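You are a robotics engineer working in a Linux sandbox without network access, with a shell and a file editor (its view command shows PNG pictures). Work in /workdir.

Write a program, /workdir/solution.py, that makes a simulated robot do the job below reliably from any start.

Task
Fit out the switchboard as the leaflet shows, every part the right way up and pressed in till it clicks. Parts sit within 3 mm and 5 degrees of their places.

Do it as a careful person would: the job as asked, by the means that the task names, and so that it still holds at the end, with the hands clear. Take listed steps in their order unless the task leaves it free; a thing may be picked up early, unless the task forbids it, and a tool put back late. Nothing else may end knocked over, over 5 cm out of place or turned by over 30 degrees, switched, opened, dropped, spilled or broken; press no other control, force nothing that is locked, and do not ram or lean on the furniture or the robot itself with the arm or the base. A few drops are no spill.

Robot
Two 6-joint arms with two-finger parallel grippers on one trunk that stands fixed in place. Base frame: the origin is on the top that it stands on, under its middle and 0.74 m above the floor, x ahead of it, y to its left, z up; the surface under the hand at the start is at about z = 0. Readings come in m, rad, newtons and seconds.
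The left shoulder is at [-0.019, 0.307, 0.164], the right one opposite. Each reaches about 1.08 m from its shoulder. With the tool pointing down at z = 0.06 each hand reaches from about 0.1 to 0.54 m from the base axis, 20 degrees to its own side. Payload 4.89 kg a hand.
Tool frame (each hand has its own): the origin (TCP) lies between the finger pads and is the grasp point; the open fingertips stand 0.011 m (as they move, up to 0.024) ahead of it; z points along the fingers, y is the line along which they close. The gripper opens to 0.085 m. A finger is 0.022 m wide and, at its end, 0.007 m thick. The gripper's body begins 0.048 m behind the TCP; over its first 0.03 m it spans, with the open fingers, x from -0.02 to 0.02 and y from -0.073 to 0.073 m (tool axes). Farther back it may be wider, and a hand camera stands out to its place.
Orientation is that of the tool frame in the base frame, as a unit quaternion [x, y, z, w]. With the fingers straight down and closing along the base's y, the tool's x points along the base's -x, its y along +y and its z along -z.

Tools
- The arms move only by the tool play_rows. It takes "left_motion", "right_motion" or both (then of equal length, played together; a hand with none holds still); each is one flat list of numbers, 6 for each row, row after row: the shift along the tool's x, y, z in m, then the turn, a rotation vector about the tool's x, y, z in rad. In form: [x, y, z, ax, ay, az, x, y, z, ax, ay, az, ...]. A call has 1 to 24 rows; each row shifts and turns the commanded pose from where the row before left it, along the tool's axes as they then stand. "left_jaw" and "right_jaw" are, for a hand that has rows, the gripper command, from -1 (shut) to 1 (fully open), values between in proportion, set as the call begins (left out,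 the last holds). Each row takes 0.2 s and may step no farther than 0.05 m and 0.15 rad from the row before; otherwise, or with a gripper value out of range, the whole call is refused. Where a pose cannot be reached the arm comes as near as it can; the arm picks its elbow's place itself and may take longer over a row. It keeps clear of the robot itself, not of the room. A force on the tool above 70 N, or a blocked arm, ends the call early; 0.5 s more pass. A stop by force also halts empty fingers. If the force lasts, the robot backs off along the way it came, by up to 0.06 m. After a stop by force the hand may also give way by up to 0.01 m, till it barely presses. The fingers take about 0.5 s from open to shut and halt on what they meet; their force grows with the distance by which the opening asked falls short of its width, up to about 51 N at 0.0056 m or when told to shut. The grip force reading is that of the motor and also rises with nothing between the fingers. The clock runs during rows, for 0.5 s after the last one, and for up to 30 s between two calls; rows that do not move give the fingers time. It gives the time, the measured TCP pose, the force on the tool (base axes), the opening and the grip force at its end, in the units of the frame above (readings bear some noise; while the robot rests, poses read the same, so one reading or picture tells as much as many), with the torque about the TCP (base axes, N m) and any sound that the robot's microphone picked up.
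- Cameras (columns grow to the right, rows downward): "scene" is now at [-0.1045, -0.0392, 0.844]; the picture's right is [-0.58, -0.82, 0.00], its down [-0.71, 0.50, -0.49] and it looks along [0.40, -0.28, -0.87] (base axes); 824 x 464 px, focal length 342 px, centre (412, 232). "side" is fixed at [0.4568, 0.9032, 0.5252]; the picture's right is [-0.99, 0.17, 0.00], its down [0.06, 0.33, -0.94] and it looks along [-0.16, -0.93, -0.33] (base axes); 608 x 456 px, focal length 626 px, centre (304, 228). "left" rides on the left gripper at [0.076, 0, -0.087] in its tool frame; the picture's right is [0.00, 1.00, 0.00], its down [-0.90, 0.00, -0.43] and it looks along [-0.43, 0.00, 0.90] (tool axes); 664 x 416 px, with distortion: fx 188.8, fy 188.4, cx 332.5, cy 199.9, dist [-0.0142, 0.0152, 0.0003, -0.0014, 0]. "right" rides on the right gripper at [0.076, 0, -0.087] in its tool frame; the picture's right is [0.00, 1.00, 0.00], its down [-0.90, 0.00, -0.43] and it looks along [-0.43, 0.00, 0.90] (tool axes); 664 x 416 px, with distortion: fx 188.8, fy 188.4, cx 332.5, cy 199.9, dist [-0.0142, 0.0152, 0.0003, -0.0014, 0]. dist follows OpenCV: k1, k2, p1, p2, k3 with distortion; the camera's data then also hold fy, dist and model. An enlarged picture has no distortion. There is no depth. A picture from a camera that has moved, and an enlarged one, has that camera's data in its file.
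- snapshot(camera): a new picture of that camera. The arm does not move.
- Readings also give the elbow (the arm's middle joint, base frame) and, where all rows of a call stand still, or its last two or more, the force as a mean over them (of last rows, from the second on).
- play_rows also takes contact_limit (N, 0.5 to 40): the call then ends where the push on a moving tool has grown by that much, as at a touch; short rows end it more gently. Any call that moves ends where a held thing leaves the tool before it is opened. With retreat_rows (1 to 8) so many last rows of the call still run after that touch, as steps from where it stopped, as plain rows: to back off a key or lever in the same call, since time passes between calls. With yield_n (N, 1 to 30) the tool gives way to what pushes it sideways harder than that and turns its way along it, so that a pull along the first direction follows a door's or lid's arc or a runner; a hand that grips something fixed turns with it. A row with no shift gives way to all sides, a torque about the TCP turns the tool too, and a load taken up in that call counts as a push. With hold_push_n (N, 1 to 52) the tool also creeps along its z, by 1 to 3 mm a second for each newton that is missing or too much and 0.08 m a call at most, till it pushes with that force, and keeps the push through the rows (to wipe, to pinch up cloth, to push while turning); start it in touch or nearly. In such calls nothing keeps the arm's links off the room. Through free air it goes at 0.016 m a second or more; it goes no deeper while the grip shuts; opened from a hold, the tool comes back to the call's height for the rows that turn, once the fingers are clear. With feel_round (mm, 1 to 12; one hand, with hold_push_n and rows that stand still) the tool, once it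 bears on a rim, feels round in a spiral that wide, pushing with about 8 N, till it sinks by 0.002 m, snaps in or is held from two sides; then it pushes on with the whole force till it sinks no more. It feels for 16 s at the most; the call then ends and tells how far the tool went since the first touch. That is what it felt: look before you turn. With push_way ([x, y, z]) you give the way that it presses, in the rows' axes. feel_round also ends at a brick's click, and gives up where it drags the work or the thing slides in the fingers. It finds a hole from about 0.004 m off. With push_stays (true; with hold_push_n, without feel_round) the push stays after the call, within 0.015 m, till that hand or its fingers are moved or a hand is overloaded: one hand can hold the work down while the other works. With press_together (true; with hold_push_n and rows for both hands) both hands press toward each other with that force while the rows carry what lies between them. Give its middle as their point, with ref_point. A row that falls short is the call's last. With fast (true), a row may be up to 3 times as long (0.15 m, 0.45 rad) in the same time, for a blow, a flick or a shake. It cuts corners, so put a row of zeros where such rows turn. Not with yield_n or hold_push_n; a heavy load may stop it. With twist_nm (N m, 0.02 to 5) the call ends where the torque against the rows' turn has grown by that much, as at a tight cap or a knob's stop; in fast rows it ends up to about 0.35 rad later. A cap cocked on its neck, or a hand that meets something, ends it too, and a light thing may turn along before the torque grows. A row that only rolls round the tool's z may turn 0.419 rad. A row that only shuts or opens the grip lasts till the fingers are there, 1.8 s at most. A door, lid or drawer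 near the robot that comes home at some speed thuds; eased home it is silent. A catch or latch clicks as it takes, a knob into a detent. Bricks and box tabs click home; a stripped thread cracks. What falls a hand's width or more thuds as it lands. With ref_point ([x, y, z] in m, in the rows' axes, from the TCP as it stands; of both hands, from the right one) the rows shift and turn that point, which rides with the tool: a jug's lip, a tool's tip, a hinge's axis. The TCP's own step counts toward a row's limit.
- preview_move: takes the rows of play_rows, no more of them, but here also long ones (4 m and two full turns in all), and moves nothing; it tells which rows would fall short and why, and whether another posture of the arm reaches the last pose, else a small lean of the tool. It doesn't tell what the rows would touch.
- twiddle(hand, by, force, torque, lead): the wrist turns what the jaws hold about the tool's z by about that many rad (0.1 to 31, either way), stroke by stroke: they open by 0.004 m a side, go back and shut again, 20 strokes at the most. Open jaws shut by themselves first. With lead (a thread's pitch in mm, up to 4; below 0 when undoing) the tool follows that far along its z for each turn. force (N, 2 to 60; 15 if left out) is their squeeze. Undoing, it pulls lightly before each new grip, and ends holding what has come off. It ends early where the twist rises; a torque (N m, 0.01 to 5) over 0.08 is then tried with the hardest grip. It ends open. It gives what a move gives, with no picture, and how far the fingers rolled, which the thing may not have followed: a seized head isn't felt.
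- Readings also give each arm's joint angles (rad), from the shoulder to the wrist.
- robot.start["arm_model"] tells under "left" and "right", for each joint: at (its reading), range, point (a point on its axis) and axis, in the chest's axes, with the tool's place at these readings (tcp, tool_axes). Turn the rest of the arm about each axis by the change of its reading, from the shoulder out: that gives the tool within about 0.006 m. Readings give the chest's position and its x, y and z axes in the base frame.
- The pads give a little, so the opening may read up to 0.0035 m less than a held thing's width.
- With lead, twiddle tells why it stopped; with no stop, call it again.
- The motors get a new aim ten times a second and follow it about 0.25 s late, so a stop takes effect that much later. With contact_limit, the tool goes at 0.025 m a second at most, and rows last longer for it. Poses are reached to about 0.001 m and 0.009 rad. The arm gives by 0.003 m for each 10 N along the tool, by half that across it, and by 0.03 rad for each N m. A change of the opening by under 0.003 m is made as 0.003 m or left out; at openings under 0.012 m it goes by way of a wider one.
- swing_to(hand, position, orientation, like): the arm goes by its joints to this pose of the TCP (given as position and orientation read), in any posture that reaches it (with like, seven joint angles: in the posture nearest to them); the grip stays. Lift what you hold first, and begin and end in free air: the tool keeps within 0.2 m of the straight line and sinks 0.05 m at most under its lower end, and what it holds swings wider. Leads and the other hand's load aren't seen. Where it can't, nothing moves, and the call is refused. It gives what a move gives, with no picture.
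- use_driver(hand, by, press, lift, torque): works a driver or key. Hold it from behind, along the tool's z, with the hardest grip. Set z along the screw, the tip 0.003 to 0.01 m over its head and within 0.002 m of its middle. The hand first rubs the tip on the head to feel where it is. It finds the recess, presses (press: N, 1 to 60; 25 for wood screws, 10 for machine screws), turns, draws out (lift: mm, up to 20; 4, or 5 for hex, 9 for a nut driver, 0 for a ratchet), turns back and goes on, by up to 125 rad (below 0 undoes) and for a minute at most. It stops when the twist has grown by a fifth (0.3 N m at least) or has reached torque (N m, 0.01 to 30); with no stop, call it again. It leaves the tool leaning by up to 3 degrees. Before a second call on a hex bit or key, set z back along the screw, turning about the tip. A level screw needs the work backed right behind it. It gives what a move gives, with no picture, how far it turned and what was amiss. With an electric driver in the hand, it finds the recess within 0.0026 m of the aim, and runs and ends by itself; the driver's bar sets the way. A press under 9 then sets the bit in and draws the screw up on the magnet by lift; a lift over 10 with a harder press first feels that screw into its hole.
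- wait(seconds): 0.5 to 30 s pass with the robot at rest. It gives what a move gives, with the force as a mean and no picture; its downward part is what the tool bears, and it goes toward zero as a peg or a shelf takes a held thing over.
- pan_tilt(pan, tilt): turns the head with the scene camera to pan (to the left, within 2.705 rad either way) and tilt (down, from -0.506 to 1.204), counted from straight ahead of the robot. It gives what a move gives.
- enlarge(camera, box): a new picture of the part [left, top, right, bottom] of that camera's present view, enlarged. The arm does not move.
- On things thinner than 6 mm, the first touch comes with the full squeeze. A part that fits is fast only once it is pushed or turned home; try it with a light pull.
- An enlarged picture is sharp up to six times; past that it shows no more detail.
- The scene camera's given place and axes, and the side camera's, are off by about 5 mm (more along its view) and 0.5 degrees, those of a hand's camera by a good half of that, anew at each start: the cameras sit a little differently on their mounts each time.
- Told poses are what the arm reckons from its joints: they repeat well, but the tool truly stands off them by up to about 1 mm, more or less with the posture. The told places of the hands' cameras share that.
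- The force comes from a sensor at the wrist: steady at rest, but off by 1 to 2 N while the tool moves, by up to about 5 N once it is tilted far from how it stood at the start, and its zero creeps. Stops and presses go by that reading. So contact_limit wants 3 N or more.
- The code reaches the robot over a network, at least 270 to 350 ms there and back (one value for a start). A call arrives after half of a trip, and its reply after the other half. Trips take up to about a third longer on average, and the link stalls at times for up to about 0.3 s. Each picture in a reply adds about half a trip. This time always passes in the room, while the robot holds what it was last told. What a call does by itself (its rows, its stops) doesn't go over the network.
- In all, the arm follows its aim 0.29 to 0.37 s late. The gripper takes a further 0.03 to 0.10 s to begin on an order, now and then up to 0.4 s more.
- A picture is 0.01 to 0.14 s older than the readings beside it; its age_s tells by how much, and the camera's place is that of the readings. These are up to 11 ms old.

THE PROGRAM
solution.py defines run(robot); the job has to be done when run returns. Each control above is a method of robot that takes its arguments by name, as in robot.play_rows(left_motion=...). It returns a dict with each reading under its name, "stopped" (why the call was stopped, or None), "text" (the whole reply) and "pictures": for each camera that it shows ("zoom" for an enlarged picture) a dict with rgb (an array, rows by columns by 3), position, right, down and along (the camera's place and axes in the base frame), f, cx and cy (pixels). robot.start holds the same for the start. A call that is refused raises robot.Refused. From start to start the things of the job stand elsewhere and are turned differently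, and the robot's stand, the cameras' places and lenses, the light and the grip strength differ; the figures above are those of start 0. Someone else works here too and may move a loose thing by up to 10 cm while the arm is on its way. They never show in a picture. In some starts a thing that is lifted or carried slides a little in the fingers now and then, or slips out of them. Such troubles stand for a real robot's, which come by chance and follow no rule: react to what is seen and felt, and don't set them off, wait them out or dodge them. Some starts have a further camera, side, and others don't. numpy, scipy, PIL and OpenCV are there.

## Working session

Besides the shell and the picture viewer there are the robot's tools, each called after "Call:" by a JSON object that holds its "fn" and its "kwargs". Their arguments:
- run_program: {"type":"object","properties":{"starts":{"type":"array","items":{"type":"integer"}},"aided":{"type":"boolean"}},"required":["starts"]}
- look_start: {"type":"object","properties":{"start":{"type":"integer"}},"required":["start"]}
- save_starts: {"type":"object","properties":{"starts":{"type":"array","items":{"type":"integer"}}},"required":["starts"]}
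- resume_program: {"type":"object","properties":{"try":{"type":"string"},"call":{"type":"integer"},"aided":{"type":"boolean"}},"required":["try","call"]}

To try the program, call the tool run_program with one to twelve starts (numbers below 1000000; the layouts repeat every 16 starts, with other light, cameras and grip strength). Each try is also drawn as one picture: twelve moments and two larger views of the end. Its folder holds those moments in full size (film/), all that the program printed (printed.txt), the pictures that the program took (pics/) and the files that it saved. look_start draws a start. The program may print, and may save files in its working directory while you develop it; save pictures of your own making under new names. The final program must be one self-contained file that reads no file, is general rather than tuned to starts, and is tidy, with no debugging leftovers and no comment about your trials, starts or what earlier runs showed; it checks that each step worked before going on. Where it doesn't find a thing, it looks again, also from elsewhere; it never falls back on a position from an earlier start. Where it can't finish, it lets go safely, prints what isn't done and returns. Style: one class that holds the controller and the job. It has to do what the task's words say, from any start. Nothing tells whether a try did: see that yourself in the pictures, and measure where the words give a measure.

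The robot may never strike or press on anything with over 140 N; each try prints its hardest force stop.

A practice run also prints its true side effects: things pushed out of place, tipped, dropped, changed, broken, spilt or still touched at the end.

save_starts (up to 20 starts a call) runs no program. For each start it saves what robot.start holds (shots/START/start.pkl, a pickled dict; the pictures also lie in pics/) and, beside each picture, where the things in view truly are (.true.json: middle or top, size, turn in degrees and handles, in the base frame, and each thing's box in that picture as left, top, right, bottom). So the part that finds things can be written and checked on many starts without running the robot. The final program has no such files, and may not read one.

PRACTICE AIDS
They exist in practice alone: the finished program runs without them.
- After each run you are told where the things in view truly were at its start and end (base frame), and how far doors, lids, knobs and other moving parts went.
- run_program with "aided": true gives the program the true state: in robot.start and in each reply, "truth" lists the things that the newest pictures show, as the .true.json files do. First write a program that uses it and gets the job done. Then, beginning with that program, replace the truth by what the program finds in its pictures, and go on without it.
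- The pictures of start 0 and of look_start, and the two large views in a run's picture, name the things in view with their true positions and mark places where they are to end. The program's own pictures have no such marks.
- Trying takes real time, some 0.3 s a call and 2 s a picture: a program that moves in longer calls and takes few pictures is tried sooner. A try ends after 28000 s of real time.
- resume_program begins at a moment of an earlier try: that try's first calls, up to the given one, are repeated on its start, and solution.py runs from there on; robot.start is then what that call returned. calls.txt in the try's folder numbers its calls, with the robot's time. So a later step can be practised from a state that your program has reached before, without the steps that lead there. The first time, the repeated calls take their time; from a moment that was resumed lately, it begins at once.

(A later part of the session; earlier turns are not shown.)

```bash
cd /workdir/dev; cat parts.py detect.py
```

```text
# --------------------------------------------------------------- the parts
# A part's frame has its origin under its middle, x along the rows and y toward its top.
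# A paint is the log of brightness, of red over green and of blue over green, less the table's.

PAINTS = {
    'table': (0, 0, 0), 'white': (0.75, 0.14, 0.04), 'cream': (0.65, 0.16, -0.07),
    'grey': (0.33, 0.12, 0.09), 'slate': (0.07, 0.1, 0.11), 'dark': (-0.45, 0.12, 0.09),
    'black': (-1.0, 0.12, 0.09), 'red': (0.0, 1.0, 0.02),
    'yellow': (0.31, 0.29, -0.8), 'green': (-0.18, -0.9, -0.67), 'blue': (0.07, -0.28, 0.52),
    'orange': (0.12, 0.62, -1.0), 'pink': (0.2, 0.49, 0.12),
}
UNIT = 22.37
ROW_Y = 30
FRAME_TOP = 14
FACE_LOW, FACE_TOP = 22, 30
PIN_LENGTH = 16
NO_EDGES = np.zeros((0, 15))


def dot(paint, x, y, z, radius):
    edges = circle(x, y, z, radius)
    return Record(paint=paint, corners=edges[:, :3], edges=edges)


def patch(paint, x, y, z, width, length, edges=None, **style):
    corners = np.array([(x + i * width / 2, y + j * length / 2, z)
                        for i, j in ((1, 1), (-1, 1), (-1, -1), (1, -1))]) * MM
    return Record(paint=paint, corners=corners,
                  edges=outline(x, y, width, length, z, **style) if edges is None else edges)


def lettering(paint, y, width):
    return patch(paint, 0, y, FACE_TOP, width, 2, NO_EDGES)


def make_kind(family, size, marks, edges=(), inner=(), turns=2):
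    """A kind of part. Its first mark is its face; turns is how many ways that outline fits."""
    return Record(family=family, size=np.array(size) * MM, marks=marks, turns=turns, inner=np.array(inner),
                  edges=np.vstack([mark.edges for mark in marks] + list(edges)))


def make_module(units, paint, marks, edges=(), inner=(), height=FACE_TOP):
    width = units * UNIT - 0.6
    body = width - 1.9
    edges = [*edges, outline(0, 0, width, 45, FACE_LOW, -1, radius=0.6),
             uprights(0, 0, width, 45, FACE_LOW + 1, FACE_TOP - 1, 0.6),
             uprights(0, 0, body, 38, 3.5, FACE_LOW - 1), outline(0, 0, body, 38, 3, -1)]
    inner = [*inner, block(0, 0, width, 45, FACE_LOW, FACE_TOP), block(0, 0, body, 38, 3, FACE_LOW)]
    face = patch(paint, 0, 0, FACE_TOP, width, 45, radius=0.6, contrast=paint == 'dark')
    return make_kind('module', (width, 45, height), [face, *marks], edges, inner, 2 * units)


def make_switch(paint, bar):
    paddle = [edge((side * 9.05, -19, 33.8), (side * 9.05, 19, 31.3), EZ, side * EX) for side in (1, -1)]
    paddle.append(edge((-9, -19, 33.8), (9, -19, 33.8), EZ, -EY))
    return make_module(1, paint, [patch(bar, 0, 12.85, 31.7, 10, 3.6, corner=0.3, step=1)], paddle,
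                       [block(0, y, 18.1, 9.5, FACE_TOP, 32.5 - y / 15) for y in (-14.25, -4.75, 4.75, 14.25)], 33.8)


def make_regulator(paint, dots, word):
    angles = np.radians(205 - 46 * np.arange(6))
    marks = [dot(dots, 17.25 * np.cos(angle), 17.25 * np.sin(angle), FACE_TOP, 1.2 + 0.25 * index)
             for index, angle in enumerate(angles)]
    return make_module(2, paint, [*marks, lettering('slate', -18.5, word)],
                       [circle(0, 0, 38.6, 2.9)], [block(0, 0, 5, 5, FACE_TOP, 39)], 40)


def make_socket(paint):
    return make_module(2, paint, [dot('dark', 0, 13, FACE_TOP, 3.7)] + [
        mark for side in (1, -1)
        for mark in (dot('dark', side * 8.2, 3, FACE_TOP, 2.35), dot('black', side * 9.5, -7, FACE_TOP, 2.9))])


def make_knob(paint, radius):
    return make_kind('knob', (2 * radius, 2 * radius, 16), [dot(paint, 0, 0, 14, radius)],
                     [circle(0, 0, 16, radius - 2), flanks(0, 0, 1, 13, radius), circle(0, 0, 0, radius, -1)],
                     [block(0, 0, 1.4 * radius, 1.4 * radius, 0, 14)], 1)


def make_plug(paint, width, length, high, marks, edges=(), inner=(), height=None):
    return make_kind('plug', (width, length, height or high),
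                     [patch(paint, 0, 0, high, width, length, radius=4.3, corner=4.3, contrast=paint == 'dark'), *marks],
                     [uprights(0, 0, width, length, 4.3, high - 4.3, 4.3),
                      outline(0, 0, width, length, 0, -1, radius=4.3, corner=4.3), *edges],
                     [block(0, 0, width - 2.6, length - 2.6, 1.3, high - 1.3), *inner], 1)


def make_plate(paint, width, length, high, thick, windows, rail, marks=()):
    face = patch(paint, 0, 0, high, width, length, radius=0.5, corner=7, step=4)
    holes = [patch('table', x, y, high, wide, long, inward=True, step=4) for x, y, wide, long in windows]
    far, end = windows[0][1] + windows[0][3] / 2, max(x + wide / 2 for x, _, wide, _ in windows)
    bars = [(0, 0, width, rail)]
    for side in (1, -1):
        bars += [(0, side * (far + length / 2) / 2, width, length / 2 - far),
                 (side * (end + width / 2) / 2, 0, width / 2 - end, length)]
    lower = [outline(x, y, wide, long, high - thick, -1, inward=True, step=4) for x, y, wide, long in windows]
    return make_kind('plate', (width, length, high), [face, *holes, *marks], lower,
                     [block(*bar, high - thick, high) for bar in bars], 2 if marks else 1)


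def make_box():
    rim = patch('white', 0, 0, BOX_RIM, 244.6, 144.5, radius=0.9, corner=7, step=4, contrast=-1)
    edges = [outline(0, 0, 244.6, 144.5, 8, -1, corner=7, step=4, contrast=-1)]
    walls = [wall for side in (1, -1) for wall in (block(side * 120, 0, 4, 144, 0, BOX_RIM - 0.4),
                                                   block(0, side * 70, 244, 4, 0, BOX_RIM - 0.4))]
    return make_kind('box', (244, 144, BOX_RIM), [rim], edges, walls, 1)


def slots():
    """Each module of the leaflet, in its order, with its middle on the grid frame."""
    for y, row in ((ROW_Y, TOP_ROW), (-ROW_Y, BOTTOM_ROW)):
        left = -4.5 * UNIT
        for name in row:
            width = UNIT * round(KINDS[name].size[0] / MM / UNIT)
            yield name, left + width / 2, y
            left += width


def make_frame():
    windows = []
    for name, x, y in slots():
        half = KINDS[name].size[0] / MM / 2 - 0.45
        left, right = max(x - half, -99.6), min(x + half, 99.6)
        windows.append(((left + right) / 2, y, right - left, 39))
    arrow = Record(paint='yellow', edges=NO_EDGES,
                   corners=np.array([(-10, 54, FRAME_TOP), (10, 54, FRAME_TOP), (0, 66, FRAME_TOP)]) * MM)
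    return make_plate('slate', 240, 140, FRAME_TOP, 4, windows, 21, [arrow])


BOX_RIM = 54.2
TOP_ROW = ('pilot lamp', 'rocker switch', 'rocker switch', 'rocker switch', 'bell push',
           'fan regulator', 'dimmer')
BOTTOM_ROW = ('power switch', 'white socket', 'rocker switch', 'rocker switch', 'charging port',
              'power switch', 'grey socket')
KINDS = {
    'box': make_box(),
    'cover plate': make_plate('cream', 252, 152, 12, 6, [(0, y, 201.8, 46) for y in (ROW_Y, -ROW_Y)], 14),
    'rocker switch': make_switch('white', 'dark'),
    'power switch': make_switch('red', 'white'),
    'pilot lamp': make_module(1, 'white', [patch('green', 0, 7.5, 32.5, 15, 19, radius=1, corner=1),
                                           lettering('slate', -13, 16)],
                              inner=[block(0, 7.5, 14, 18, FACE_TOP, 32.3)], height=32.5),
    'bell push': make_module(1, 'yellow', [dot('dark', 0, -6, 31.8, 8.45), lettering('slate', 13, 15)], height=33),
    'charging port': make_module(1, 'dark', [patch('white', 0, 5.4, 30.3, 14.4, 7.4, step=1),
                                             patch('blue', 0, 5.4, 30.3, 12.1, 5.1, step=1),
                                             lettering('white', -12, 12)]),
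    'fan regulator': make_regulator('white', 'blue', 12),
    'dimmer': make_regulator('grey', 'orange', 18),
    'white socket': make_socket('white'),
    'grey socket': make_socket('grey'),
    'blue knob': make_knob('blue', 13.85),
    'orange knob': make_knob('orange', 11.9),
    'night light': make_plug('pink', 36, 34, 18.8, [patch('white', 0, 0, 26, 27, 27, NO_EDGES)],
                             [dome(27.5, 15), flanks(0, 0, 20, 27, 15), circle(0, 0, 18.8, 15, -1)],
                             [block(0, 0, *sides, 17, 33) for sides in ((21, 21), (27, 10), (10, 27))], 42.5),
    'phone adaptor': make_plug('dark', 35.6, 21.5, 42.3, [patch('white', 0, 0, 42.3, 13.4, 6, step=1),
                                                          patch('dark', 0, 0, 42.3, 11.4, 4, NO_EDGES)]),
}
KINDS['grid frame'] = make_frame()


def make_step(name, place, hover, catch, proud, squareness=(20, 20, 12), spot=None, straddle=0):
    """A part's seat in the box; the heights over it to aim from, to let go under and to press from; how square
    it has to hang (mrad); where to press it, and how wide to keep the fingers for that."""
    spot = (0, 0, KINDS[name].size[2] / MM) if spot is None else spot
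    return Record(name=name, kind=KINDS[name], shift=np.array(place) * MM, hover=hover * MM, catch=catch * MM,
                  proud=proud * MM, squareness=np.array(squareness) / 1000, spot=np.array(spot) * MM,
                  straddle=straddle * MM)


def leaflet():
    """The steps of the leaflet in their order."""
    steps = [make_step('grid frame', (0, 0, 44), 25, 12, 3, (8, 5, 2.5))]
    faces = {}
    for name, x, y in slots():
        faces[name] = np.array([x, y, 36 + FACE_TOP])
        style = dict(spot=(0, 0, FACE_TOP), straddle=16) if name in ('fan regulator', 'dimmer') else {}
        steps.append(make_step(name, (x, y, 36), 37, 16, 17, **style))
    return steps + [
        make_step('cover plate', (0, 0, 52), 17, 13, 3.5, (12, 8, 2.5), (0, 3.5, 12)),
        make_step('blue knob', faces['fan regulator'] + (0, 0, 1), 22, 5, 6, (20, 20, 999)),
        make_step('orange knob', faces['dimmer'] + (0, 0, 1), 22, 5, 6, (20, 20, 999)),
        make_step('phone adaptor', faces['grey socket'] + (0, -7, 0), 28, 12, 12),
        make_step('night light', faces['white socket'] + (0, -7, 0), 28, 12, 12, spot=(0, 5, 43))]


# ---------------------------------------------------------- finding things

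SHIFT_X, SHIFT_Y, SHIFT_Z, TURN_X, TURN_Y, TURN_Z = np.eye(6)
WORK_AREA = np.array([(0.0, -1.1), (0.62, 0.2)])
LEAST_MERIT = 0.2
LEAST_EVIDENCE = 0.58
REST_TOP = 21.6


def log_colours(image):
    logs = np.log(image + 6)
    return np.dstack([logs.mean(-1), logs[..., 0] - logs[..., 1], logs[..., 2] - logs[..., 1]])


def pixel_grid(view):
    return np.dstack(np.meshgrid(*map(np.arange, view.image.shape[1::-1])))


def table_tint(views):
    """The commonest tint on the work area, which is the table's."""
    tints = []
    for view in views:
        ground = back_project(view, pixel_grid(view), 0)[..., :2]
        inside = ((ground > WORK_AREA[0]) & (ground < WORK_AREA[1])).all(-1)
        tints.append(cv2.GaussianBlur(log_colours(view.image), (0, 0), 2)[inside][::5, 1:])
    counts, *steps = np.histogram2d(*np.vstack(tints).T, bins=120, range=[(-0.6, 0.6)] * 2)
    peak = np.unravel_index(cv2.GaussianBlur(counts, (0, 0), 1.5).argmax(), counts.shape)
    return np.array([step[index] + 0.005 for step, index in zip(steps, peak)])


def paint_map(view, tint):
    """Each pixel's log colour, less that of the table near it."""
    colours = log_colours(cv2.GaussianBlur(view.image, (0, 0), 0.7))
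    smooth = cv2.GaussianBlur(colours, (0, 0), 2)
    table = (np.linalg.norm(smooth[..., 1:] - tint, axis=-1) < 0.05).astype(np.float32)
    sums = cv2.resize(np.dstack([colours[..., 0] * table, table]), None, fx=1 / 8, fy=1 / 8,
                      interpolation=cv2.INTER_AREA)
    sums = cv2.GaussianBlur(sums, (0, 0), 4) + 0.01 * sums.mean((0, 1)) + 1e-9
    brightness = cv2.resize(sums[..., 0] / sums[..., 1], table.shape[::-1])
    return (colours - np.dstack([brightness, np.broadcast_to(tint, (*table.shape, 2))])).astype(np.float32)


def paint_share(paints, name):
    """For each pixel, the odds that it shows this paint rather than the table or anything else."""
    paint = np.array(PAINTS[name], np.float32)
    chroma = 0.06 + 0.25 * np.linalg.norm(paint[1:] - PAINTS['grey'][1:])
    own = np.exp(-0.5 * (((paints - paint) / (0.25, chroma, chroma)) ** 2).sum(-1))
    table = np.exp(-0.5 * ((paints / (0.3, 0.05, 0.05)) ** 2).sum(-1))
    return (own / (own + table + 0.08)).astype(np.float32)


def fill(canvas, corners, value):
    cv2.fillPoly(canvas, [np.rint(corners * 16).astype(np.int32)], value, cv2.LINE_8, 4)


def stencil(kind, yaw, pitch):
    """Weights that reward the face's paint on the face, and fine it around the face and in its windows."""
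    half = int(np.hypot(*kind.size[:2]) / 2 / pitch) + 5
    face, plain = np.zeros((2, 6 * half + 3, 6 * half + 3), np.float32)
    turn = flat(0, 0, 0, yaw)
    for index, mark in enumerate(kind.marks):
        corners = apply(turn, mark.corners)[:, :2] * (3, -3) / pitch + 3 * half + 1
        if index == 0 or mark.paint == 'table':
            fill(face, corners, float(index == 0))
        fill(plain, corners, float(index == 0))
    ring = cv2.dilate(face, cv2.getStructuringElement(cv2.MORPH_ELLIPSE, (19, 19))) - face
    weights = plain / plain.sum() - ring / ring.sum()
    return 9 * cv2.resize(weights, (2 * half + 1,) * 2, interpolation=cv2.INTER_AREA)


def rough_places(view, paints, kind):
    """Upright poses at which the view shows this kind's outline in its paint, the likeliest first."""
    height = kind.marks[0].corners[0, 2] + (REST_TOP * MM if kind.family == 'plug' else 0)
    pitch = np.clip(kind.size[:2].max() / 30, 1.3 * MM, 4 * MM)
    ground = back_project(view, pixel_grid(view)[::15, ::15], height).reshape(-1, 3)[:, :2]
    low, high = np.maximum(ground.min(0), WORK_AREA[0]), np.minimum(ground.max(0), WORK_AREA[1])
    if (high - low < 10 * pitch).any():
        return []
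    xs, ys = np.arange(low[0], high[0], pitch), np.arange(high[1], low[1], -pitch)
    pixels = project(view, np.dstack([*np.meshgrid(xs, ys), np.full((len(ys), len(xs)), height)]))
    share = cv2.GaussianBlur(paint_share(paints, kind.marks[0].paint), (0, 0),
                             0.3 * pitch * view.f / (view.pose[2, 3] - height))
    share = cv2.remap(share, pixels.astype(np.float32), None, cv2.INTER_LINEAR)
    lopsided = len(kind.marks) > 1 and kind.turns == 2
    span = 1 if kind.family == 'knob' else 90 if kind.turns == 4 else 360 if lopsided else 180
    yaws = np.radians(np.arange(0, span, 10 if kind.size[0] < 0.1 else 5) - 90)
    scores = np.array([cv2.filter2D(share, -1, stencil(kind, yaw, pitch), borderType=cv2.BORDER_CONSTANT)
                       for yaw in yaws])
    best = scores.max(0)
    reach = int(kind.size[:2].min() / pitch) | 1
    rows, columns = np.nonzero((best > 0.27) & (best == cv2.dilate(best, np.ones((reach, reach)))))
    found = [Record(score=best[row, column],
                    pose=flat(xs[column], ys[row], height - kind.marks[0].corners[0, 2],
                              yaws[scores[:, row, column].argmax()]))
             for row, column in zip(rows, columns)]
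    return sorted(found, key=lambda place: -place.score)


def likeness(view, kind, pose, solids=()):
    """How well the marks on a face agree with the picture, from -1 to 1; None if too little shows."""
    outlines = [project(view, apply(pose, mark.corners)) for mark in kind.marks]
    size = np.array(view.image.shape[1::-1])
    low, high = (np.clip(bound, 0, size).astype(int) for bound in (outlines[0].min(0), outlines[0].max(0) + 1))
    if (high - low < 8).any():
        return None
    drawn = np.full((*(high - low)[::-1], 3), PAINTS[kind.marks[0].paint], np.float32)
    face = np.zeros(drawn.shape[:2], np.uint8)
    middle = kind.marks[0].corners.mean(0)
    inset = middle + (kind.marks[0].corners - middle) * (1 - 4.5 * MM / kind.size)
    fill(face, project(view, apply(pose, inset)) - low, 1)
    for mark, corners in zip(kind.marks[1:], outlines[1:]):
        fill(drawn, corners - low, PAINTS[mark.paint])
    rows, columns = np.nonzero(face)
    level = Record(**{**vars(view), 'pose': inverse(pose) @ view.pose})
    points = apply(pose, back_project(level, np.c_[columns, rows] + low, middle[2]))
    clear = ~hidden(points, view.pose[:3, 3], list(solids) + view.solids, MM)
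    if clear.sum() < 0.4 * cv2.contourArea(outlines[0].astype(np.float32)):
        return None
    blur = max(1.0, 0.4 * MM * view.f / np.linalg.norm(pose[:3, 3] - view.pose[:3, 3]))
    seen = log_colours(view.image[low[1]:high[1], low[0]:high[0]])
    pair = [cv2.GaussianBlur(image, (0, 0), sigma)[rows[clear], columns[clear]]
            for image, sigma in ((drawn, np.hypot(blur, 0.6)), (seen, 0.7 * blur))]
    slopes = np.c_[np.ones(clear.sum()), rows[clear], columns[clear]]
    pair = [(values - slopes @ np.linalg.lstsq(slopes, values, rcond=None)[0]).ravel() for values in pair]
    return float(unit(pair[0]) @ unit(pair[1]))


def evidence(view, kind, fit):
    """How much speaks for a fit: the share of its edges that show, and the marks on its face."""
    alike = likeness(view, kind, fit.pose) if len(kind.marks) > 1 else None
    return fit.support + max(alike or 0, 0) / 2


def level_moves(kind, extent, turn):
    """Moves in a part's own plane, in steps that its edges can tell apart."""
    step = max(0.4 * MM, extent / 10)
    ranges = [(SHIFT_X, extent, step), (SHIFT_Y, extent, step)]
    if kind.family != 'knob':
        ranges.append((TURN_Z, turn, max(2 * step / kind.size[:2].max(), turn / 6)))
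    return move_grid(*ranges)


def fit_level(views, kind, pose, extent, turn, solids=(), lift=0.3 * MM):
    """Fit a part that lies level within this extent and turn of a pose."""
    for share in (1, 0.3) if extent > 3 * MM else (1,):
        pose = search_pose(views[0], kind, pose, solids, level_moves(kind, extent * share, turn * share))
    if lift > 0.5 * MM:
        moves = move_grid(*[(way, 2 * lift, 0.4 * MM) for way in (SHIFT_X, SHIFT_Y, SHIFT_Z)])
        pose = search_pose(views[0], kind, pose, solids, moves)
    spin = 1e-5 if kind.family == 'knob' else 0.05
    grain = max(1.0, 1.5e3 * np.linalg.norm(pose[:3, 3] - views[0].pose[:3, 3]) / views[0].f)
    return refine_pose(views, kind, pose, (3 * MM, 3 * MM, lift, 1e-4, 1e-4, spin), solids,
                       np.array([0.9, 0.6, 0.45, 0.4]) * grain)


def recognise(view, name, place):
    """Fit a kind at a rough place, turn it the way its marks lie and rate the result."""
    kind = KINDS[name]
    extent, turn = (3 * MM, 0.12) if kind.size[0] < 0.1 else (7 * MM, 0.06)
    fit = fit_level([view], kind, place.pose, extent, turn)
    alike = 0.7
    if len(kind.marks) > 1:
        ways = [fit.pose @ flat(0, 0, 0, 2 * np.pi * way / kind.turns) for way in range(kind.turns)]
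        rates = [likeness(view, kind, way) or 0 for way in ways]
        fit, alike = fit_level([view], kind, ways[np.argmax(rates)], extent / 3, turn / 3), max(rates)
    return Record(name=name, pose=fit.pose, merit=max(alike, 0) * np.sqrt(place.score * fit.support))


def footprint(thing, grow=0.0):
    size = KINDS[thing.name].size[:2] + 2 * grow
    return tuple(thing.pose[:2, 3] / MM), tuple(size / MM), np.degrees(yaw_of(thing.pose))


def overlap(first, second):
    return cv2.rotatedRectangleIntersection(first, second)[0] != cv2.INTERSECT_NONE


def find_things(views, tint, names, solids=()):
    """The things of this list of names that stand in the views and not behind the solids, the surest first."""
    found = []
    for view in views:
        paints = paint_map(view, tint)
        for name in set(names):
            kind = KINDS[name]
            places = [place for place in rough_places(view, paints, kind)
                      if not hidden(apply(place.pose, [kind.size * EZ]), view.pose[:3, 3], solids)[0]]
            most = names.count(name) + 3 * (kind.size[0] < 0.1)
            found += [recognise(view, name, place) for place in places[:most]]
    kept, missing = [], list(names)
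    for thing in sorted(found, key=lambda thing: -thing.merit):
        if thing.merit > LEAST_MERIT and thing.name in missing and not any(
                overlap(footprint(thing, -4 * MM), footprint(other, -4 * MM)) for other in kept):
            kept.append(thing)
            missing.remove(thing.name)
    return kept
```

```bash
cd /workdir/dev; cat paths.py devtools.py build.sh main.py full.py lib2.py lg.sh ctx.sh sv.py
```

```text
# ------------------------------------------------------- the arm and its hand

ARM_BASE = np.array([0.06, -0.42])
CAMERA_TILT = np.radians(25.5)
TOLD_MOUNT = np.array([[0, -np.cos(CAMERA_TILT), -np.sin(CAMERA_TILT), 0.0765], [1, 0, 0, 0],
                       [0, -np.sin(CAMERA_TILT), np.cos(CAMERA_TILT), -0.0874], [0, 0, 0, 1]])
FULL_OPENING = 0.085
FINGER_WIDTH = 0.022
CLEAR_RADIUS = 0.27
CAMERA_BOX = (0.04, -0.03, -0.125, 0.1, 0.03, -0.075)
# Balls on the hand (middle, radius) that the robot keeps off the axes of its upper arm and its base.
HAND_BALLS = np.array([(0, 0, -0.097, 0.157), (0.071, 0, -0.108, 0.116), (0, 0.027, 0, 0.108), (0, -0.027, 0, 0.108)])


def pointing_down(position, heading, lean=0.0):
    """A tool pose with its camera toward the heading; a positive lean raises the camera."""
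    return flat(*position, heading) @ rigid(turn=(np.pi, 0, 0)) @ rigid(turn=(0, lean, 0))


def raised(pose, height):
    return rigid((0, 0, height)) @ pose


def outward(pose, distance):
    """The pose shifted away from the arm's base."""
    return rigid(distance * unit(np.r_[pose[:2, 3] - ARM_BASE, 0])) @ pose


def tip_reach(opening):
    """How far ahead of the TCP the fingertips stand at this opening."""
    return 0.011 + 0.057 * (np.sqrt(1 - (opening / 0.114 - 0.103) ** 2) - 0.767)


def finger_boxes(opening):
    """The fingers and the gripper's body in the tool frame."""
    gap, tip = opening / 2, tip_reach(opening)
    boxes = [(-0.04, -0.045, -0.14, 0.04, 0.045, -0.06), (-0.02, -0.072, -0.1, 0.02, 0.072, -0.05)]
    for side in (1, -1):
        for half, thick, front, back in ((0.011, 0.0075, 0, 0.018), (0.012, 0.015, 0.018, 0.041),
                                         (0.016, 0.031, 0.041, 0.075)):
            near, far = sorted((side * gap, side * (gap + thick)))
            boxes.append((-half, near, tip - back, half, far, tip - front))
    return np.array(boxes)


def straight(start, end, stride=0.045, swing=0.14):
    """Poses along a straight move, without its start."""
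    shift, turn = end[:3, 3] - start[:3, 3], twist(inverse(start) @ end)[3:]
    count = int(np.ceil(max(np.linalg.norm(shift) / stride, np.linalg.norm(turn) / swing, 1)))
    return [rigid(shift * share) @ start @ rigid(turn=turn * share) for share in np.arange(1, count + 1) / count]


def bearing(points):
    return np.arctan2(points[..., 1] - ARM_BASE[1], points[..., 0] - ARM_BASE[0])


def shoulder_angle(wrist):
    return bearing(wrist) - np.arcsin(min(1, 0.134 / np.linalg.norm(wrist[:2] - ARM_BASE)))


def attitude(pose):
    """A tool's lean, and its heading from its bearing, counted so that the last joint never wraps."""
    axis = np.cross(-EZ, pose[:3, 2])
    lean = unit(axis) * np.arctan2(np.linalg.norm(axis), -pose[2, 2])
    wrist = pose[:3, 3] - 0.242 * pose[:3, 2]
    shoulder = shoulder_angle(wrist)
    heading = shoulder + (yaw_of(rigid(turn=-lean) @ pose) - shoulder) % (2 * np.pi)
    return np.r_[lean, heading - bearing(pose[:3, 3])]


def winding(start, end):
    """How far the hand turns about the vertical between two poses."""
    return abs(attitude(end)[3] + bearing(end[:3, 3]) - attitude(start)[3] - bearing(start[:3, 3]))


def detour(start, end, margin):
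    """Poses from one pose to another that keep the arm a margin from folding up, without the start."""
    shares = np.linspace(0, 1, 200)[:, None]
    points = (1 - shares) * start[:3, 3] + shares * end[:3, 3]
    ring = ARM_BASE[0] + np.sqrt(np.maximum(CLEAR_RADIUS ** 2 - (points[:, 1] - ARM_BASE[1]) ** 2, 0))
    ramp = np.minimum(shares, 1 - shares)[:, 0] * np.linalg.norm(end[:2, 3] - start[:2, 3])
    points[:, 0] += np.clip(ring - points[:, 0], 0, 2 * ramp)
    angles = (1 - shares) * attitude(start) + shares * attitude(end)
    angles[:, 3] += bearing(points)
    steps = np.maximum(np.linalg.norm(np.diff(points, axis=0), axis=1) / 0.044,
                       np.linalg.norm(np.diff(angles, axis=0), axis=1) / 0.135)
    covered = np.r_[0, np.cumsum(steps + 1e-9)]
    marks = np.linspace(0, covered[-1], int(covered[-1]) + 2)[1:]
    states = np.array([np.interp(marks, covered, column) for column in np.c_[points, angles].T]).T
    poses = [rigid(state[:3], state[3:6]) @ pointing_down((0, 0, 0), state[6]) for state in states]
    for index in range(len(poses) - 1):
        for _ in range(int(2 * margin / 0.005) + 4):
            if arm_margin(poses[index]) > margin:
                break
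            poses[index] = outward(poses[index], 0.005)
    return [pose for before, after in zip([start] + poses, poses) for pose in straight(before, after, 0.049, 0.149)]


def route(start, end, height, margin):
    """Poses that rise to a height, cross over and come down on the end pose."""
    up, over = (raised(pose, max(0, height - pose[2, 3])) for pose in (start, end))
    return ((straight(start, up) if up[2, 3] > start[2, 3] else []) + detour(up, over, margin)
            + (straight(over, end) if over[2, 3] > end[2, 3] else []))


def rows_between(poses):
    return [float(number) for before, after in zip(poses, poses[1:]) for number in twist(inverse(before) @ after)]


def arm_margin(pose):
    """How far the arm is, at this tool pose, from folding onto itself or winding its wrist to the end."""
    shoulder = np.r_[ARM_BASE, 0.163]
    wrist = pose[:3, 3] - 0.242 * pose[:3, 2]
    out, side = flat(0, 0, 0, shoulder_angle(wrist))[:3, :2].T
    link = unit(np.cross(pose[:3, 2], side))
    forearm_end = wrist - 0.1 * link - shoulder
    span = np.hypot(forearm_end @ out, forearm_end[2])
    slant = np.arctan2(forearm_end @ out, forearm_end[2]) - np.arccos(min(1, (0.027 + span ** 2) / (0.85 * span)))
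    upper_arm = np.sin(slant) * out + np.cos(slant) * EZ
    balls = apply(pose, HAND_BALLS[:, :3]) - shoulder
    gaps = [np.linalg.norm(points - np.outer(np.maximum(points @ axis, 0), axis), axis=1) - HAND_BALLS[:, 3]
            for points, axis in ((balls - 0.134 * side, upper_arm), (balls, -EZ))]
    return min(span - 0.154, np.min(gaps), 0.2 * (3.05 - np.arccos(np.clip(-pose[:3, 0] @ link, -1, 1))))


def column_margin(pose, height):
    return min(arm_margin(raised(pose, lift)) for lift in np.linspace(0, max(height - pose[2, 3], 0), 4))


def hand_points(opening):
    """Points all through the fingers, the gripper and its camera, in the tool frame."""
    clouds = []
    for box in np.vstack([finger_boxes(opening), CAMERA_BOX]):
        step = 3 * MM if box[5] > 0 else 12 * MM
        axes = [np.linspace(low, high, int((high - low) / step) + 2) for low, high in box.reshape(2, 3).T]
        clouds.append(np.stack(np.meshgrid(*axes), -1).reshape(-1, 3))
    return np.vstack(clouds)


def headroom(points, solids, margin):
    """How far points can sink before they meet the table or one of these level solids."""
    room = points[:, 2].min()
    for pose, boxes in solids:
        local = apply(inverse(pose), points)
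        for box in boxes:
            over = ((local[:, :2] > box[:2] - margin) & (local[:, :2] < box[3:5] + margin)).all(1)
            room = min(room, local[over, 2].min(initial=np.inf) - box[5])
    return room


def bounds(thing):
    """The level block that holds a thing, however it lies."""
    along = thing.pose[:2, np.abs(thing.pose[2, :3]).argmin()]
    level = flat(*thing.pose[:2, 3], 0, np.arctan2(along[1], along[0]))
    corners = surroundings(KINDS[thing.name], inverse(level) @ thing.pose, 0)
    return level, np.r_[corners.min(0), corners.max(0)][None]


def make_grip(point, heading, lean, width, beyond=0, cost=0):
    """A way to hold a part: the tool's pose in its frame, with the fingertips so far beyond a point (mm)."""
    point = np.array(point) * MM
    pose = pointing_down(point, np.radians(heading), np.radians(lean))
    pose = pose @ rigid((0, 0, beyond * MM - tip_reach(width * MM)))
    return Record(pose=pose, approach=pose, point=point, width=width * MM, opening=(width + 9) * MM,
                  cost=cost + (lean / 20) ** 2 * (2 if lean < 0 else 1),
                  label=(heading, lean, *point[:2] / MM))


def askew(grip, skew, roll):
    """The same hold, approached at a slant (degrees): the part turns square to the pads as they close."""
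    turn = np.radians(skew * EZ + roll * np.cross(EZ, grip.pose[:3, 1]))
    return Record(**{**vars(grip), 'approach': rigid(grip.point, turn) @ rigid(-grip.point) @ grip.pose,
                     'opening': grip.opening + 0.4 * MM * (abs(skew) + abs(roll)),
                     'label': (*grip.label, skew, roll),
                     'cost': grip.cost + abs(skew) / 6 + abs(roll) / 3})


def grips_for(name):
    kind = KINDS[name]
    width, length, _ = kind.size / MM
    leans = (0, 8, 16, 24, 32, 40, 48, 56, -8, -16, -24)
    if kind.family == 'module':
        return [grip for lean in leans for way in (0, 180) for grip in (
            make_grip((max(0, 14 - width / 2), 0, 26), way, lean, length, 8),
            make_grip((0, 0, 26), way + 90, lean, width, 2.5, cost=1.5),
            make_grip((0, -12, 26), way + 90, lean, width, 2.5, cost=4))]
    if name == 'grid frame':
        return [make_grip((0, 25, 12), way, lean, UNIT + 1.5, 8) for lean in (0, 8, -8) for way in (90, 270)]
    if name == 'cover plate':
        return [make_grip((UNIT, 0, 9), way, lean, 14, 5 - abs(lean) / 8) for lean in (0, 8, 16, -8) for way in (0, 180)]
    if kind.family == 'knob':
        return [make_grip((0, 0, 8), way, lean, width, 4) for lean in (0, 8, 16) for way in range(0, 360, 45)]
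    return [make_grip((0, 0, kind.marks[0].corners[0, 2] / MM - 10), way + turn, lean, span, 5)
            for lean in leans for way in (0, 180) for turn, span in ((0, length), (90, width))]


def box_corners(low, high):
    return np.stack(np.meshgrid(*zip(low, high)), -1).reshape(-1, 3)


def surroundings(kind, pose, margin):
    """The corners of a part's bounds, grown sideways by a margin."""
    half = kind.size[:2] / 2 + margin
    return apply(pose, box_corners((*-half, -PIN_LENGTH * MM * (kind.family == 'plug')), (*half, kind.size[2])))


def solve_mount(views, box):
    """Fit the hand camera's true place on the tool, and the box's pose, to views of the box."""
    kind = KINDS['box']
    spread = np.r_[[3 * MM] * 3, [0.008] * 3, 0.02, 0.02, 0.5 * MM, 0.05, [0.35 * MM] * 3 * len(views)]

    def arrange(state):
        for view, slack in zip(views, state[10:].reshape(-1, 3)):
            view.pose = rigid(slack) @ view.tool @ TOLD_MOUNT @ rigid(state[:3], state[3:6])
        return box @ flat(*state[6:10])

    def residuals(state):
        pose = arrange(state)
        return np.concatenate([state / spread] + [
            edge_errors(view, seen, pose) * seen.scale * np.sqrt(seen.weight) for view, seen in matches])

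    state = np.zeros(len(spread))
    moves = move_grid((SHIFT_X, 9 * MM, 0.75 * MM), (SHIFT_Y, 9 * MM, 0.75 * MM), (SHIFT_Z, 6 * MM, 1.5 * MM),
                      (TURN_Z, 0.024, 0.008))
    poses = [search_pose(view, kind, box, (), moves) for view in views]
    for reach in (1.5, 2.5, 1.2, 0.8):
        matches = [(view, match_edges(view, kind, pose, (), reach * MM)) for view, pose in zip(views, poses)]
        state = least_squares(residuals, state, loss='cauchy', f_scale=0.7, x_scale=spread).x
        poses = [arrange(state)] * len(views)
    support = min(refine_pose([view], kind, poses[0], [1e-5] * 6, reaches=(0.8,)).support for view in views)
    return Record(mount=TOLD_MOUNT @ rigid(state[:3], state[3:6]), box=poses[0], support=support)


def in_hand(view):
    """A view as it stands in the tool's frame."""
    back = inverse(view.tool)
    return Record(**{**vars(view), 'pose': back @ view.pose,
                     'solids': [(back @ pose, boxes) for pose, boxes in view.solids]})


def fit_held(views, held, widely=False):
    """Fit a part's pose in the tool's frame near its last one or, after a slide, widely."""
    views, grip = [in_hand(view) for view in views], held.grip
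    axes, pivot = grip.pose[:3, :3].T, apply(grip.pose, (0, 0, tip_reach(grip.width) - 4 * MM))
    closing = np.abs(axes[1]) > 0.7
    spread = np.r_[np.where(closing, 0.6 * MM, 1.5 * MM), np.where(closing, 0.03, 0.012)]
    near = refine_pose(views, held.kind, held.pose, spread)
    if not widely:
        return near
    step = MM / np.clip(held.kind.size[:2].max() / 2, 0.025, 0.06)
    moves = move_grid(*[(np.r_[axis, 0, 0, 0], extent, MM) for axis, extent in zip(axes, (5 * MM, 0, 6 * MM))],
                      *[(np.r_[np.cross(pivot, axis), axis], extent, step)
                        for axis, extent in zip(axes, (0.08, 0.16, 0.05))])
    fits = [refine_pose(views, held.kind, start, 2 * spread, reaches=(1.6, 1.2, 0.9, 0.6, 0.4, 0.35))
            for view in views for start in search_poses(view, held.kind, held.pose, (), moves, 0.5 * MM, 6)]
    wide = max(fits, key=lambda fit: fit.support)
    return wide if wide.support > near.support + 0.03 else near


def assembly(steps):
    """One edge model of the parts of these steps in their seats, or of the bare box."""
    placed = [(step.kind, step.shift) for step in steps] or [(KINDS['box'], np.zeros(3))]
    return Record(edges=np.vstack([kind.edges + np.r_[shift, np.zeros(12)] for kind, shift in placed]),
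                  inner=np.vstack([kind.inner + np.tile(shift, 2) for kind, shift in placed]))


import pickle, time, os
np.set_printoptions(precision=2, suppress=True, linewidth=250)
def dump_state(s):
    return {k: v for k, v in vars(s).items() if k not in ('robot', 'state', 'log', 'count')}
class Dev(SwitchboardFitter):
    def __init__(s, robot):
        s.log = open('log.txt', 'w'); s.count = 0; s.calls = 0
        class Counted:
            Refused = robot.Refused; start = robot.start
            def __getattr__(_, name):
                def call(**kw):
                    s.calls += 1
                    r = getattr(robot, name)(**kw)
                    if 'truth' in r: s.truth = r['truth']
                    return r
                return call
        super().__init__(Counted())
    def note(s, *w):
        print(f"[{s.calls} {s.state['time']:.0f}]", *[round(x, 2) if isinstance(x, float) and abs(x) > 0.2 else x for x in w], file=s.log, flush=True)
    def show(s, tag, view, *items):
        s.count += 1
        raw = dict(vars(view)); raw['image'] = cv2.imencode('.png', np.clip(view.image, 0, 255).astype(np.uint8))[1]
        pickle.dump((raw, [(dict(vars(k)), p) for k, p in items]), open(f'v{s.calls:04d}_{s.count:03d}_{tag}.pkl', 'wb'))
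    def save(s, tag):
        pickle.dump(dump_state(s), open(f'state_{tag}.pkl', 'wb')); s.note('SAVED', tag)
    def load(s, path):
        vars(s).update(pickle.load(open(path, 'rb')))
#!/bin/bash
# usage: build.sh [tail file]  -> solution.py   (no argument: the final program, without the dev hooks)
cd /workdir/dev
if [ -z "$1" ]; then cat core.py parts.py detect.py paths.py job.py main.py | grep -vE 'self\.(note|show|save)\(' > ../solution.py; else cat core.py parts.py detect.py paths.py job.py devtools.py $1 > ../solution.py; fi
python3 -m py_compile ../solution.py


def run(robot):
    SwitchboardFitter(robot).fit_out()
def run(robot):
    t = time.process_time(); s = Dev(robot); s.fit_out(); s.note('cpu', time.process_time() - t)
from lib import *
exec(compile(open('/workdir/dev/job.py').read(),'job','exec'))
def offline(path):
    s=SwitchboardFitter.__new__(SwitchboardFitter);vars(s).update(pickle.load(open(glob.glob('/workdir/runs/'+path)[0],'rb')));return s
#!/bin/bash
# lg.sh RUNGLOB [pattern]: the log without quiet moves
for d in /workdir/runs/$1; do echo "## $(basename $d)"; sed 's/miss \[[^]]*\]//; s/np.float64//g; s/  */ /g' $d/log.txt | grep -E "${2:-TROUBLE|staging|doubt|stock|cpu|preview|stopped|short}" | cut -c1-${3:-170}; done
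ctx () 
{ 
    sed 's/np.float64//g; s/  */ /g' ../runs/$1/log.txt | grep -B${3:-4} -A${4:-0} -m${5:-1} -E "$2" | cut -c1-${6:-210};
    echo ---
}
# show saved views: sv.py rundir cols scale pattern...
from lib import *
def kind(k):
    k=Record(**k)
    if k.edges.shape[1]==14: k.edges=np.c_[k.edges,np.zeros(len(k.edges))]
    return k
def render(f,over=True):
    raw,items=pickle.load(open(f,'rb'));v=Record(**raw);v.raw=cv2.imdecode(v.image,1);v.image=v.raw.astype(np.float32)
    img=np.clip((v.raw/max(np.percentile(v.raw,99.5),80))**0.75*255,0,255).astype(np.uint8)
    items=[(kind(k),p) for k,p in items]
    if over:
      for k,p in items: img=draw(v,k,p,[(q,o.inner) for o,q in items if o is not k],img=img,k=1)
    cv2.putText(img,os.path.basename(f)[:-4],(4,14),0,.5,(255,255,0))
    return img
def vload(f):
    raw,items=pickle.load(open(f,'rb'));v=Record(**raw);v.raw=cv2.imdecode(v.image,1);v.image=v.raw.astype(np.float32)
    return v,[(kind(k),p) for k,p in items]
if __name__=='__main__':
    d=glob.glob(f'/workdir/runs/{sys.argv[1]}*')[0]
    fs=[f for p in sys.argv[4:] for f in sorted(glob.glob(f'{d}/v*{p}*.pkl'))]
    mont([render(f,not os.environ.get('RAW')) for f in fs],'/workdir/tmp/a.png',int(sys.argv[2]),float(sys.argv[3]));print(len(fs))
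```

```bash
cd /workdir/dev; ./lg.sh '028*' 'TROUBLE' 120 | cut -c1-110 | awk '/^##/{print; n=0; next} n++<4' 
```

```text
## 028_start17
[161 306] TROUBLE it no longer lies where it was seen
[191 374] TROUBLE the fingers did not close on it
[231 458] TROUBLE it did not go home
[250 491] TROUBLE the fingers did not close on it
## 028_start23
[159 308] TROUBLE the fingers did not close on it
[167 323] TROUBLE the fingers did not close on it
[217 424] TROUBLE the fingers did not close on it
[471 843] TROUBLE the fingers did not close on it
## 028_start24
[199 373] TROUBLE the fingers did not close on it
[357 613] TROUBLE the fingers did not close on it
[508 868] TROUBLE the hand fell short
[517 876] TROUBLE it is not seen to lie well in the fingers
## 028_start25
[159 291] TROUBLE the fingers did not close on it
[189 344] TROUBLE it did not go home
[489 829] TROUBLE the hand fell short
[497 836] TROUBLE it is not seen to lie well in the fingers
## 028_start26
[469 820] TROUBLE the hand fell short
## 028_start27
[330 603] TROUBLE it caught on the way in
[338 626] TROUBLE it caught on the way in
[346 649] TROUBLE it caught on the way in
[515 942] TROUBLE the hand fell short
## 028_start28
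[161 291] TROUBLE the fingers did not close on it
[169 306] TROUBLE the fingers did not close on it
[213 387] TROUBLE the fingers did not close on it
[467 814] TROUBLE the hand fell short
## 028_start29
[67 139] TROUBLE the hand fell short
[78 148] TROUBLE the hand fell short
[89 157] TROUBLE the hand fell short
[100 165] TROUBLE the hand fell short
## 028_start30
[308 548] TROUBLE the fingers did not close on it
[338 602] TROUBLE the fingers did not close on it
[485 856] TROUBLE the hand fell short
## 028_start31
[159 287] TROUBLE the fingers did not close on it
[167 302] TROUBLE the fingers did not close on it
[225 403] TROUBLE the fingers did not close on it
[242 433] TROUBLE the hand was stopped
## 028_start35
[100 196] TROUBLE the hand was stopped on its way
[136 252] TROUBLE the hand was stopped
[169 303] TROUBLE the fingers did not close on it
[203 356] TROUBLE the fingers did not close on it
## 028_start37
[23 53] TROUBLE it no longer lies where it was seen
[375 645] TROUBLE the hand was stopped
[546 915] TROUBLE the hand fell short
```

```bash
cd /workdir/dev; . ./ctx.sh; ctx 028_start24 'fell short' 9 14 1 230; ctx 028_start28 'did not close' 8 3 2 200
```

```text
[504 859] at [ 0.29 -0.21 28.09 -2.95 3.4 -4.41]
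[505 861] play 1 {} miss [ 0.32 0.51 0.08 -6.55 -0.02 0.31] F [0.4, -0.2, -0.2] open 0.022 
[506 864] play 14 {'contact_limit': 6} miss [ 0.57 0.33 -6.51 -6.56 -0.02 -2.52] F [0.6, -0.4, -4.6] open 0.022 stopped in row 13 (right hand): the force on the tool changed by as much as was asked; the commanded pose now lies on 
[506 864] TEXT stopped in row 13 (right hand): the force on the tool changed by as much as was asked; the commanded pose now lies on the row's line, as far along as the tool got | 
[506 864] inserted 8.01 gap 1.5
[507 866] play 4 {'contact_limit': 18} miss [-0.53 0.22 -5. -6.55 2.81 -2.51] F [-1.0, -0.9, 6.6] open 0.022 
[507 866] inserted 1.5 gap 1.5
[508 868] play 1 {'right_jaw': -0.4} miss [-0.63 0.12 -5. -6.55 5.65 -5.34] F [0.5, -0.1, 0.3] open 0.0256 
[508 868] TEXT | 
[508 868] TROUBLE the hand fell short
[508 868] == 18 phone adaptor
[509 869] play 1 {} miss [0. 0. 0. 0. 0. 0.] F [0.2, 0.1, 0.4] open 0.0256 
[510 870] play 2 {} miss [-0.29 0.97 2.92 4.23 -7.08 -0.04] F [0.0, 0.3, -0.3] open 0.0256 
[512 872] play 3 {} miss [-0.5 -0.15 2.9 -0.55 -4.77 6.05] F [0.2, -0.4, 0.0] open 0.0256 
[513 872] doubt 0.2
[514 874] play 1 {} miss [ 0.31 0.77 -0.04 0.86 -3.36 6.06] F [-0.2, -0.1, -0.3] open 0.0256 
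[516 876] play 1 {} miss [ 0.76 0.58 0. 0.86 -6.19 6.05] F [0.4, 0.2, 0.3] open 0.0256 
[517 876] held [-0.97 0.67 -9.73 14.44 11.67 1.59] 0.3 183
[517 876] TROUBLE it is not seen to lie well in the fingers
[517 876] == 18 phone adaptor
[518 877] play 1 {} miss [ 0.13 0.28 0.02 0.86 -6.19 6.05] F [0.4, 0.0, 0.0] open 0.0256 
[519 879] play 2 {} miss [-0.27 0.39 -0.09 0.86 -3.36 6.06] F [-0.2, -0.5, -0.4] open 0.0256 
[521 881] play 3 {} miss [-0.91 0.57 -0.1 -0.55 -4.77 6.05] F [-0.3, -0.1, 0.2] open 0.0256 
[522 881] doubt 0.25
---
[155 278] play 1 {'right_jaw': 0.15294117647058814} miss [ 0.49 -0.29 0.64 1.23 -3.61 0.6 ] F [-0.2, -0.1, 0.9] open 0.0496 
[156 280] play 1 {} miss [ 0.68 -0.59 0.46 2.65 -2.2 0.6 ] F [0.2, 0.0, -0.6] open 0.0496 
[157 283] play 13 {'right_jaw': -1.0} miss [-0.6 -0.5 0.78 -7.24 -2.24 -2.52] F [0.3, -0.2, -0.4] open 0.0 
[158 283] anchor [-0.08 -0.01 0.17] [-0.18 0.07 -0.1 ] 0.88 380
[158 283] loose [ -0.9 -1.55 18.59 5.86 -10.62 -1.24] [0.82 0.79 0.73 0.73 0.72 0.75 0.95 0.95] 0.95
[159 287] play 13 {'right_jaw': 0.15294117647058814} miss [ 0.29 -0.17 -0.44 4.24 -1.42 -1.97] F [0.3, 0.2, -0.1] open 0.0492 
[160 289] play 1 {'contact_limit': 6} miss [ 0.39 0.33 -0.14 4.24 -1.42 -1.97] F [0.0, -0.1, 0.0] open 0.0492 
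[161 291] play 1 {'right_jaw': -1.0} miss [ 0.39 0.23 -0.34 4.24 -1.42 -1.97] F [-0.2, -0.2, 1.0] open 0.0 
[161 291] TROUBLE the fingers did not close on it
[161 291] == 5 bell push
[162 292] play 1 {} miss [ 0.39 0.33 -0.34 4.24 -1.42 -1.97] F [0.0, -0.3, 0.4] open 0.0 
[163 293] play 1 {'right_jaw': -0.5294117647058824} miss [ 0.39 0.33 -0.24 4.24 -1.42 -1.97] F [0.1, 0.0, -0.2] open 0.02 
[164 295] play 1 {} miss [ 0.19 0.03 0.07 4.24 -1.42 -1.97] F [0.0, 0.1, -0.6] open 0.02 
[165 298] play 13 {'right_jaw': -1.0} miss [ 0.01 -0.21 -0.67 -3. -2.24 -3.94] F [0.1, -0.3, -0.6] open 0.0 
[166 298] anchor [-0.14 -0.26 -0.17] [-0.32 -0.19 -0.27] 0.88 390
[166 298] loose [-0.93 -1.86 17.97 5.25 -9.25 -7.59] [0.81 0.79 0.86 0.82 0.85 0.78 0.92 0.81] 0.92
[167 302] play 13 {'right_jaw': 0.15294117647058814} miss [-0.13 -0.66 0.5 -1.44 -4.24 0.18] F [0.7, 0.3, 0.1] open 0.0492 
[168 304] play 1 {'contact_limit': 6} miss [-0.13 -0.16 -0.3 -1.42 -1.41 0.18] F [0.6, -0.4, 0.4] open 0.0492 
[169 306] play 1 {'right_jaw': -1.0} miss [-0.13 -0.06 0.5 -1.42 -1.41 0.18] F [-0.4, 0.1, -0.1] open 0.0 heard: snap
[169 306] TROUBLE the fingers did not close on it
[169 306] == 5 bell push
[170 307] play 1 {} miss [-0.13 -0.06 0.5 -1.42 -1.41 0.18] F [-0.4, 0.5, -0.1] open 0.0 
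[171 308] play 1 {'right_jaw': -0.5294117647058824} miss [-0.13 -0.16 0.3 -1.42 -1.41 0.18] F [0.1, 0.2, 0.1] open 0.02 
---
```

```bash
cd /workdir/dev; . ./ctx.sh; ctx 028_start29 'fell short' 8 6 1 420; ctx 028_start27 'caught on the way' 16 2 1 260
```

```text
[64 123] TEXT | 
[64 123] inserted 37.66 gap 9.32
[65 137] play 2 {'hold_push_n': 12, 'feel_round': 3, 'push_way': [-0.6440754855741656, -0.0030336519533880058, 0.7649559241147352]} miss [-18.5 -0.49 21.67 -1.56 18.37 3.93] F [1.0, 1.5, 1.2] open 0.0452 stopped in row 2 (right hand): it sank and bears again, or is held from two sides; the commanded pose is now the measured one
[65 137] TEXT stopped in row 2 (right hand): it sank and bears again, or is held from two sides; the commanded pose is now the measured one | 
[65 137] felt 
[66 138] play 1 {'right_jaw': 0.15294117647058814} miss [ 0. 0. 0. 2.32 -1.32 -2.15] F [1.0, 0.8, 0.6] open 0.0487 
[67 139] play 1 {} miss [-19.69 -0.15 22.98 2.32 -1.32 -2.15] F [1.2, 0.7, 0.0] open 0.0487 
[67 139] TEXT | 
[67 139] TROUBLE the hand fell short
[67 139] == 1 pilot lamp
[68 140] play 1 {} miss [-0.07 -0. 0.08 0. 0. 0. ] F [1.0, 0.8, 0.0] open 0.0487 
[69 142] play 1 {'right_jaw': 0.23999999999999977} miss [-0.14 -0. 0.01 0. 0. 0. ] F [1.1, 0.7, 0.1] open 0.0528 
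[70 143] play 1 {} miss [-25.24 -0.05 28.81 0. 0. 0. ] F [1.2, 1.0, -0.2] open 0.0528 
[70 143] TEXT | 
[71 143] preview 0.02 14 right hand would fall short: row 1 (row 1: the arm would meet the robot's body; short by 0.039 m and 0.0 rad; another posture of the arm reaches the last pose)
---
[321 578] doubt 0.41
[322 579] play 1 {} miss [-0.33 -0.63 -0.14 -0.04 -2.27 -1.38] F [-0.5, -1.6, -0.8] open 0.0452 
[324 581] play 1 {} miss [-0.77 0.03 -0.34 -0.04 -2.27 -1.38] F [-0.2, -0.9, 0.0] open 0.0452 
[325 581] held [ 6.15 -1.9 -4.28 -71.28 -198.27 -26.21] 0.99 170
[325 581] anchor [ 0.54 -0.25 -0.16] [ 0.05 -0.52 -0.39] 0.91 203
[325 581] at [ 5.47 -0.28 32.43 -70.62 -204.25 -26.18]
[326 584] play 3 {} miss [-0.21 -0.18 -0.35 -1.68 0.22 0.78] F [0.0, -0.3, -0.5] open 0.0452 
[327 584] held [ 6.21 -1.87 -4.32 -71.11 -200.36 -26.36] 0.99 85
[327 584] anchor [ 0.03 -0.06 0.29] [ 0.08 -0.58 -0.1 ] 0.93 222
[327 584] at [ 0.14 -0.05 37.37 1.16 -4.4 -4.17]
[328 586] play 1 {} miss [-0.16 -0.34 -0.12 -0.36 1.52 1.26] F [-0.1, -0.4, -0.4] open 0.0452 
[329 590] play 15 {'contact_limit': 6} miss [ 6.86 -0.74 -6.67 -2.37 4.63 -1.21] F [-2.4, -2.7, 2.4] open 0.0452 
[329 590] TEXT | 
[329 590] inserted 17.17 gap 7.58
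[330 603] play 2 {'hold_push_n': 12, 'feel_round': 3, 'push_way': [-0.7039406210257841, 0.07095979531944319, 0.7067052493918918]} miss [-0.07 0.01 0.07 0. 0. 0. ] F [-2.3, -2.8, 2.2] open 0.0452 
[330 603] felt 
[330 603] TROUBLE it caught on the way in
[330 603] == 12 charging port
[331 604] play 1 {} miss [0. 0. 0. 0. 0. 0.] F [-2.5, -2.7, 2.3] open 0.0452 
---
```

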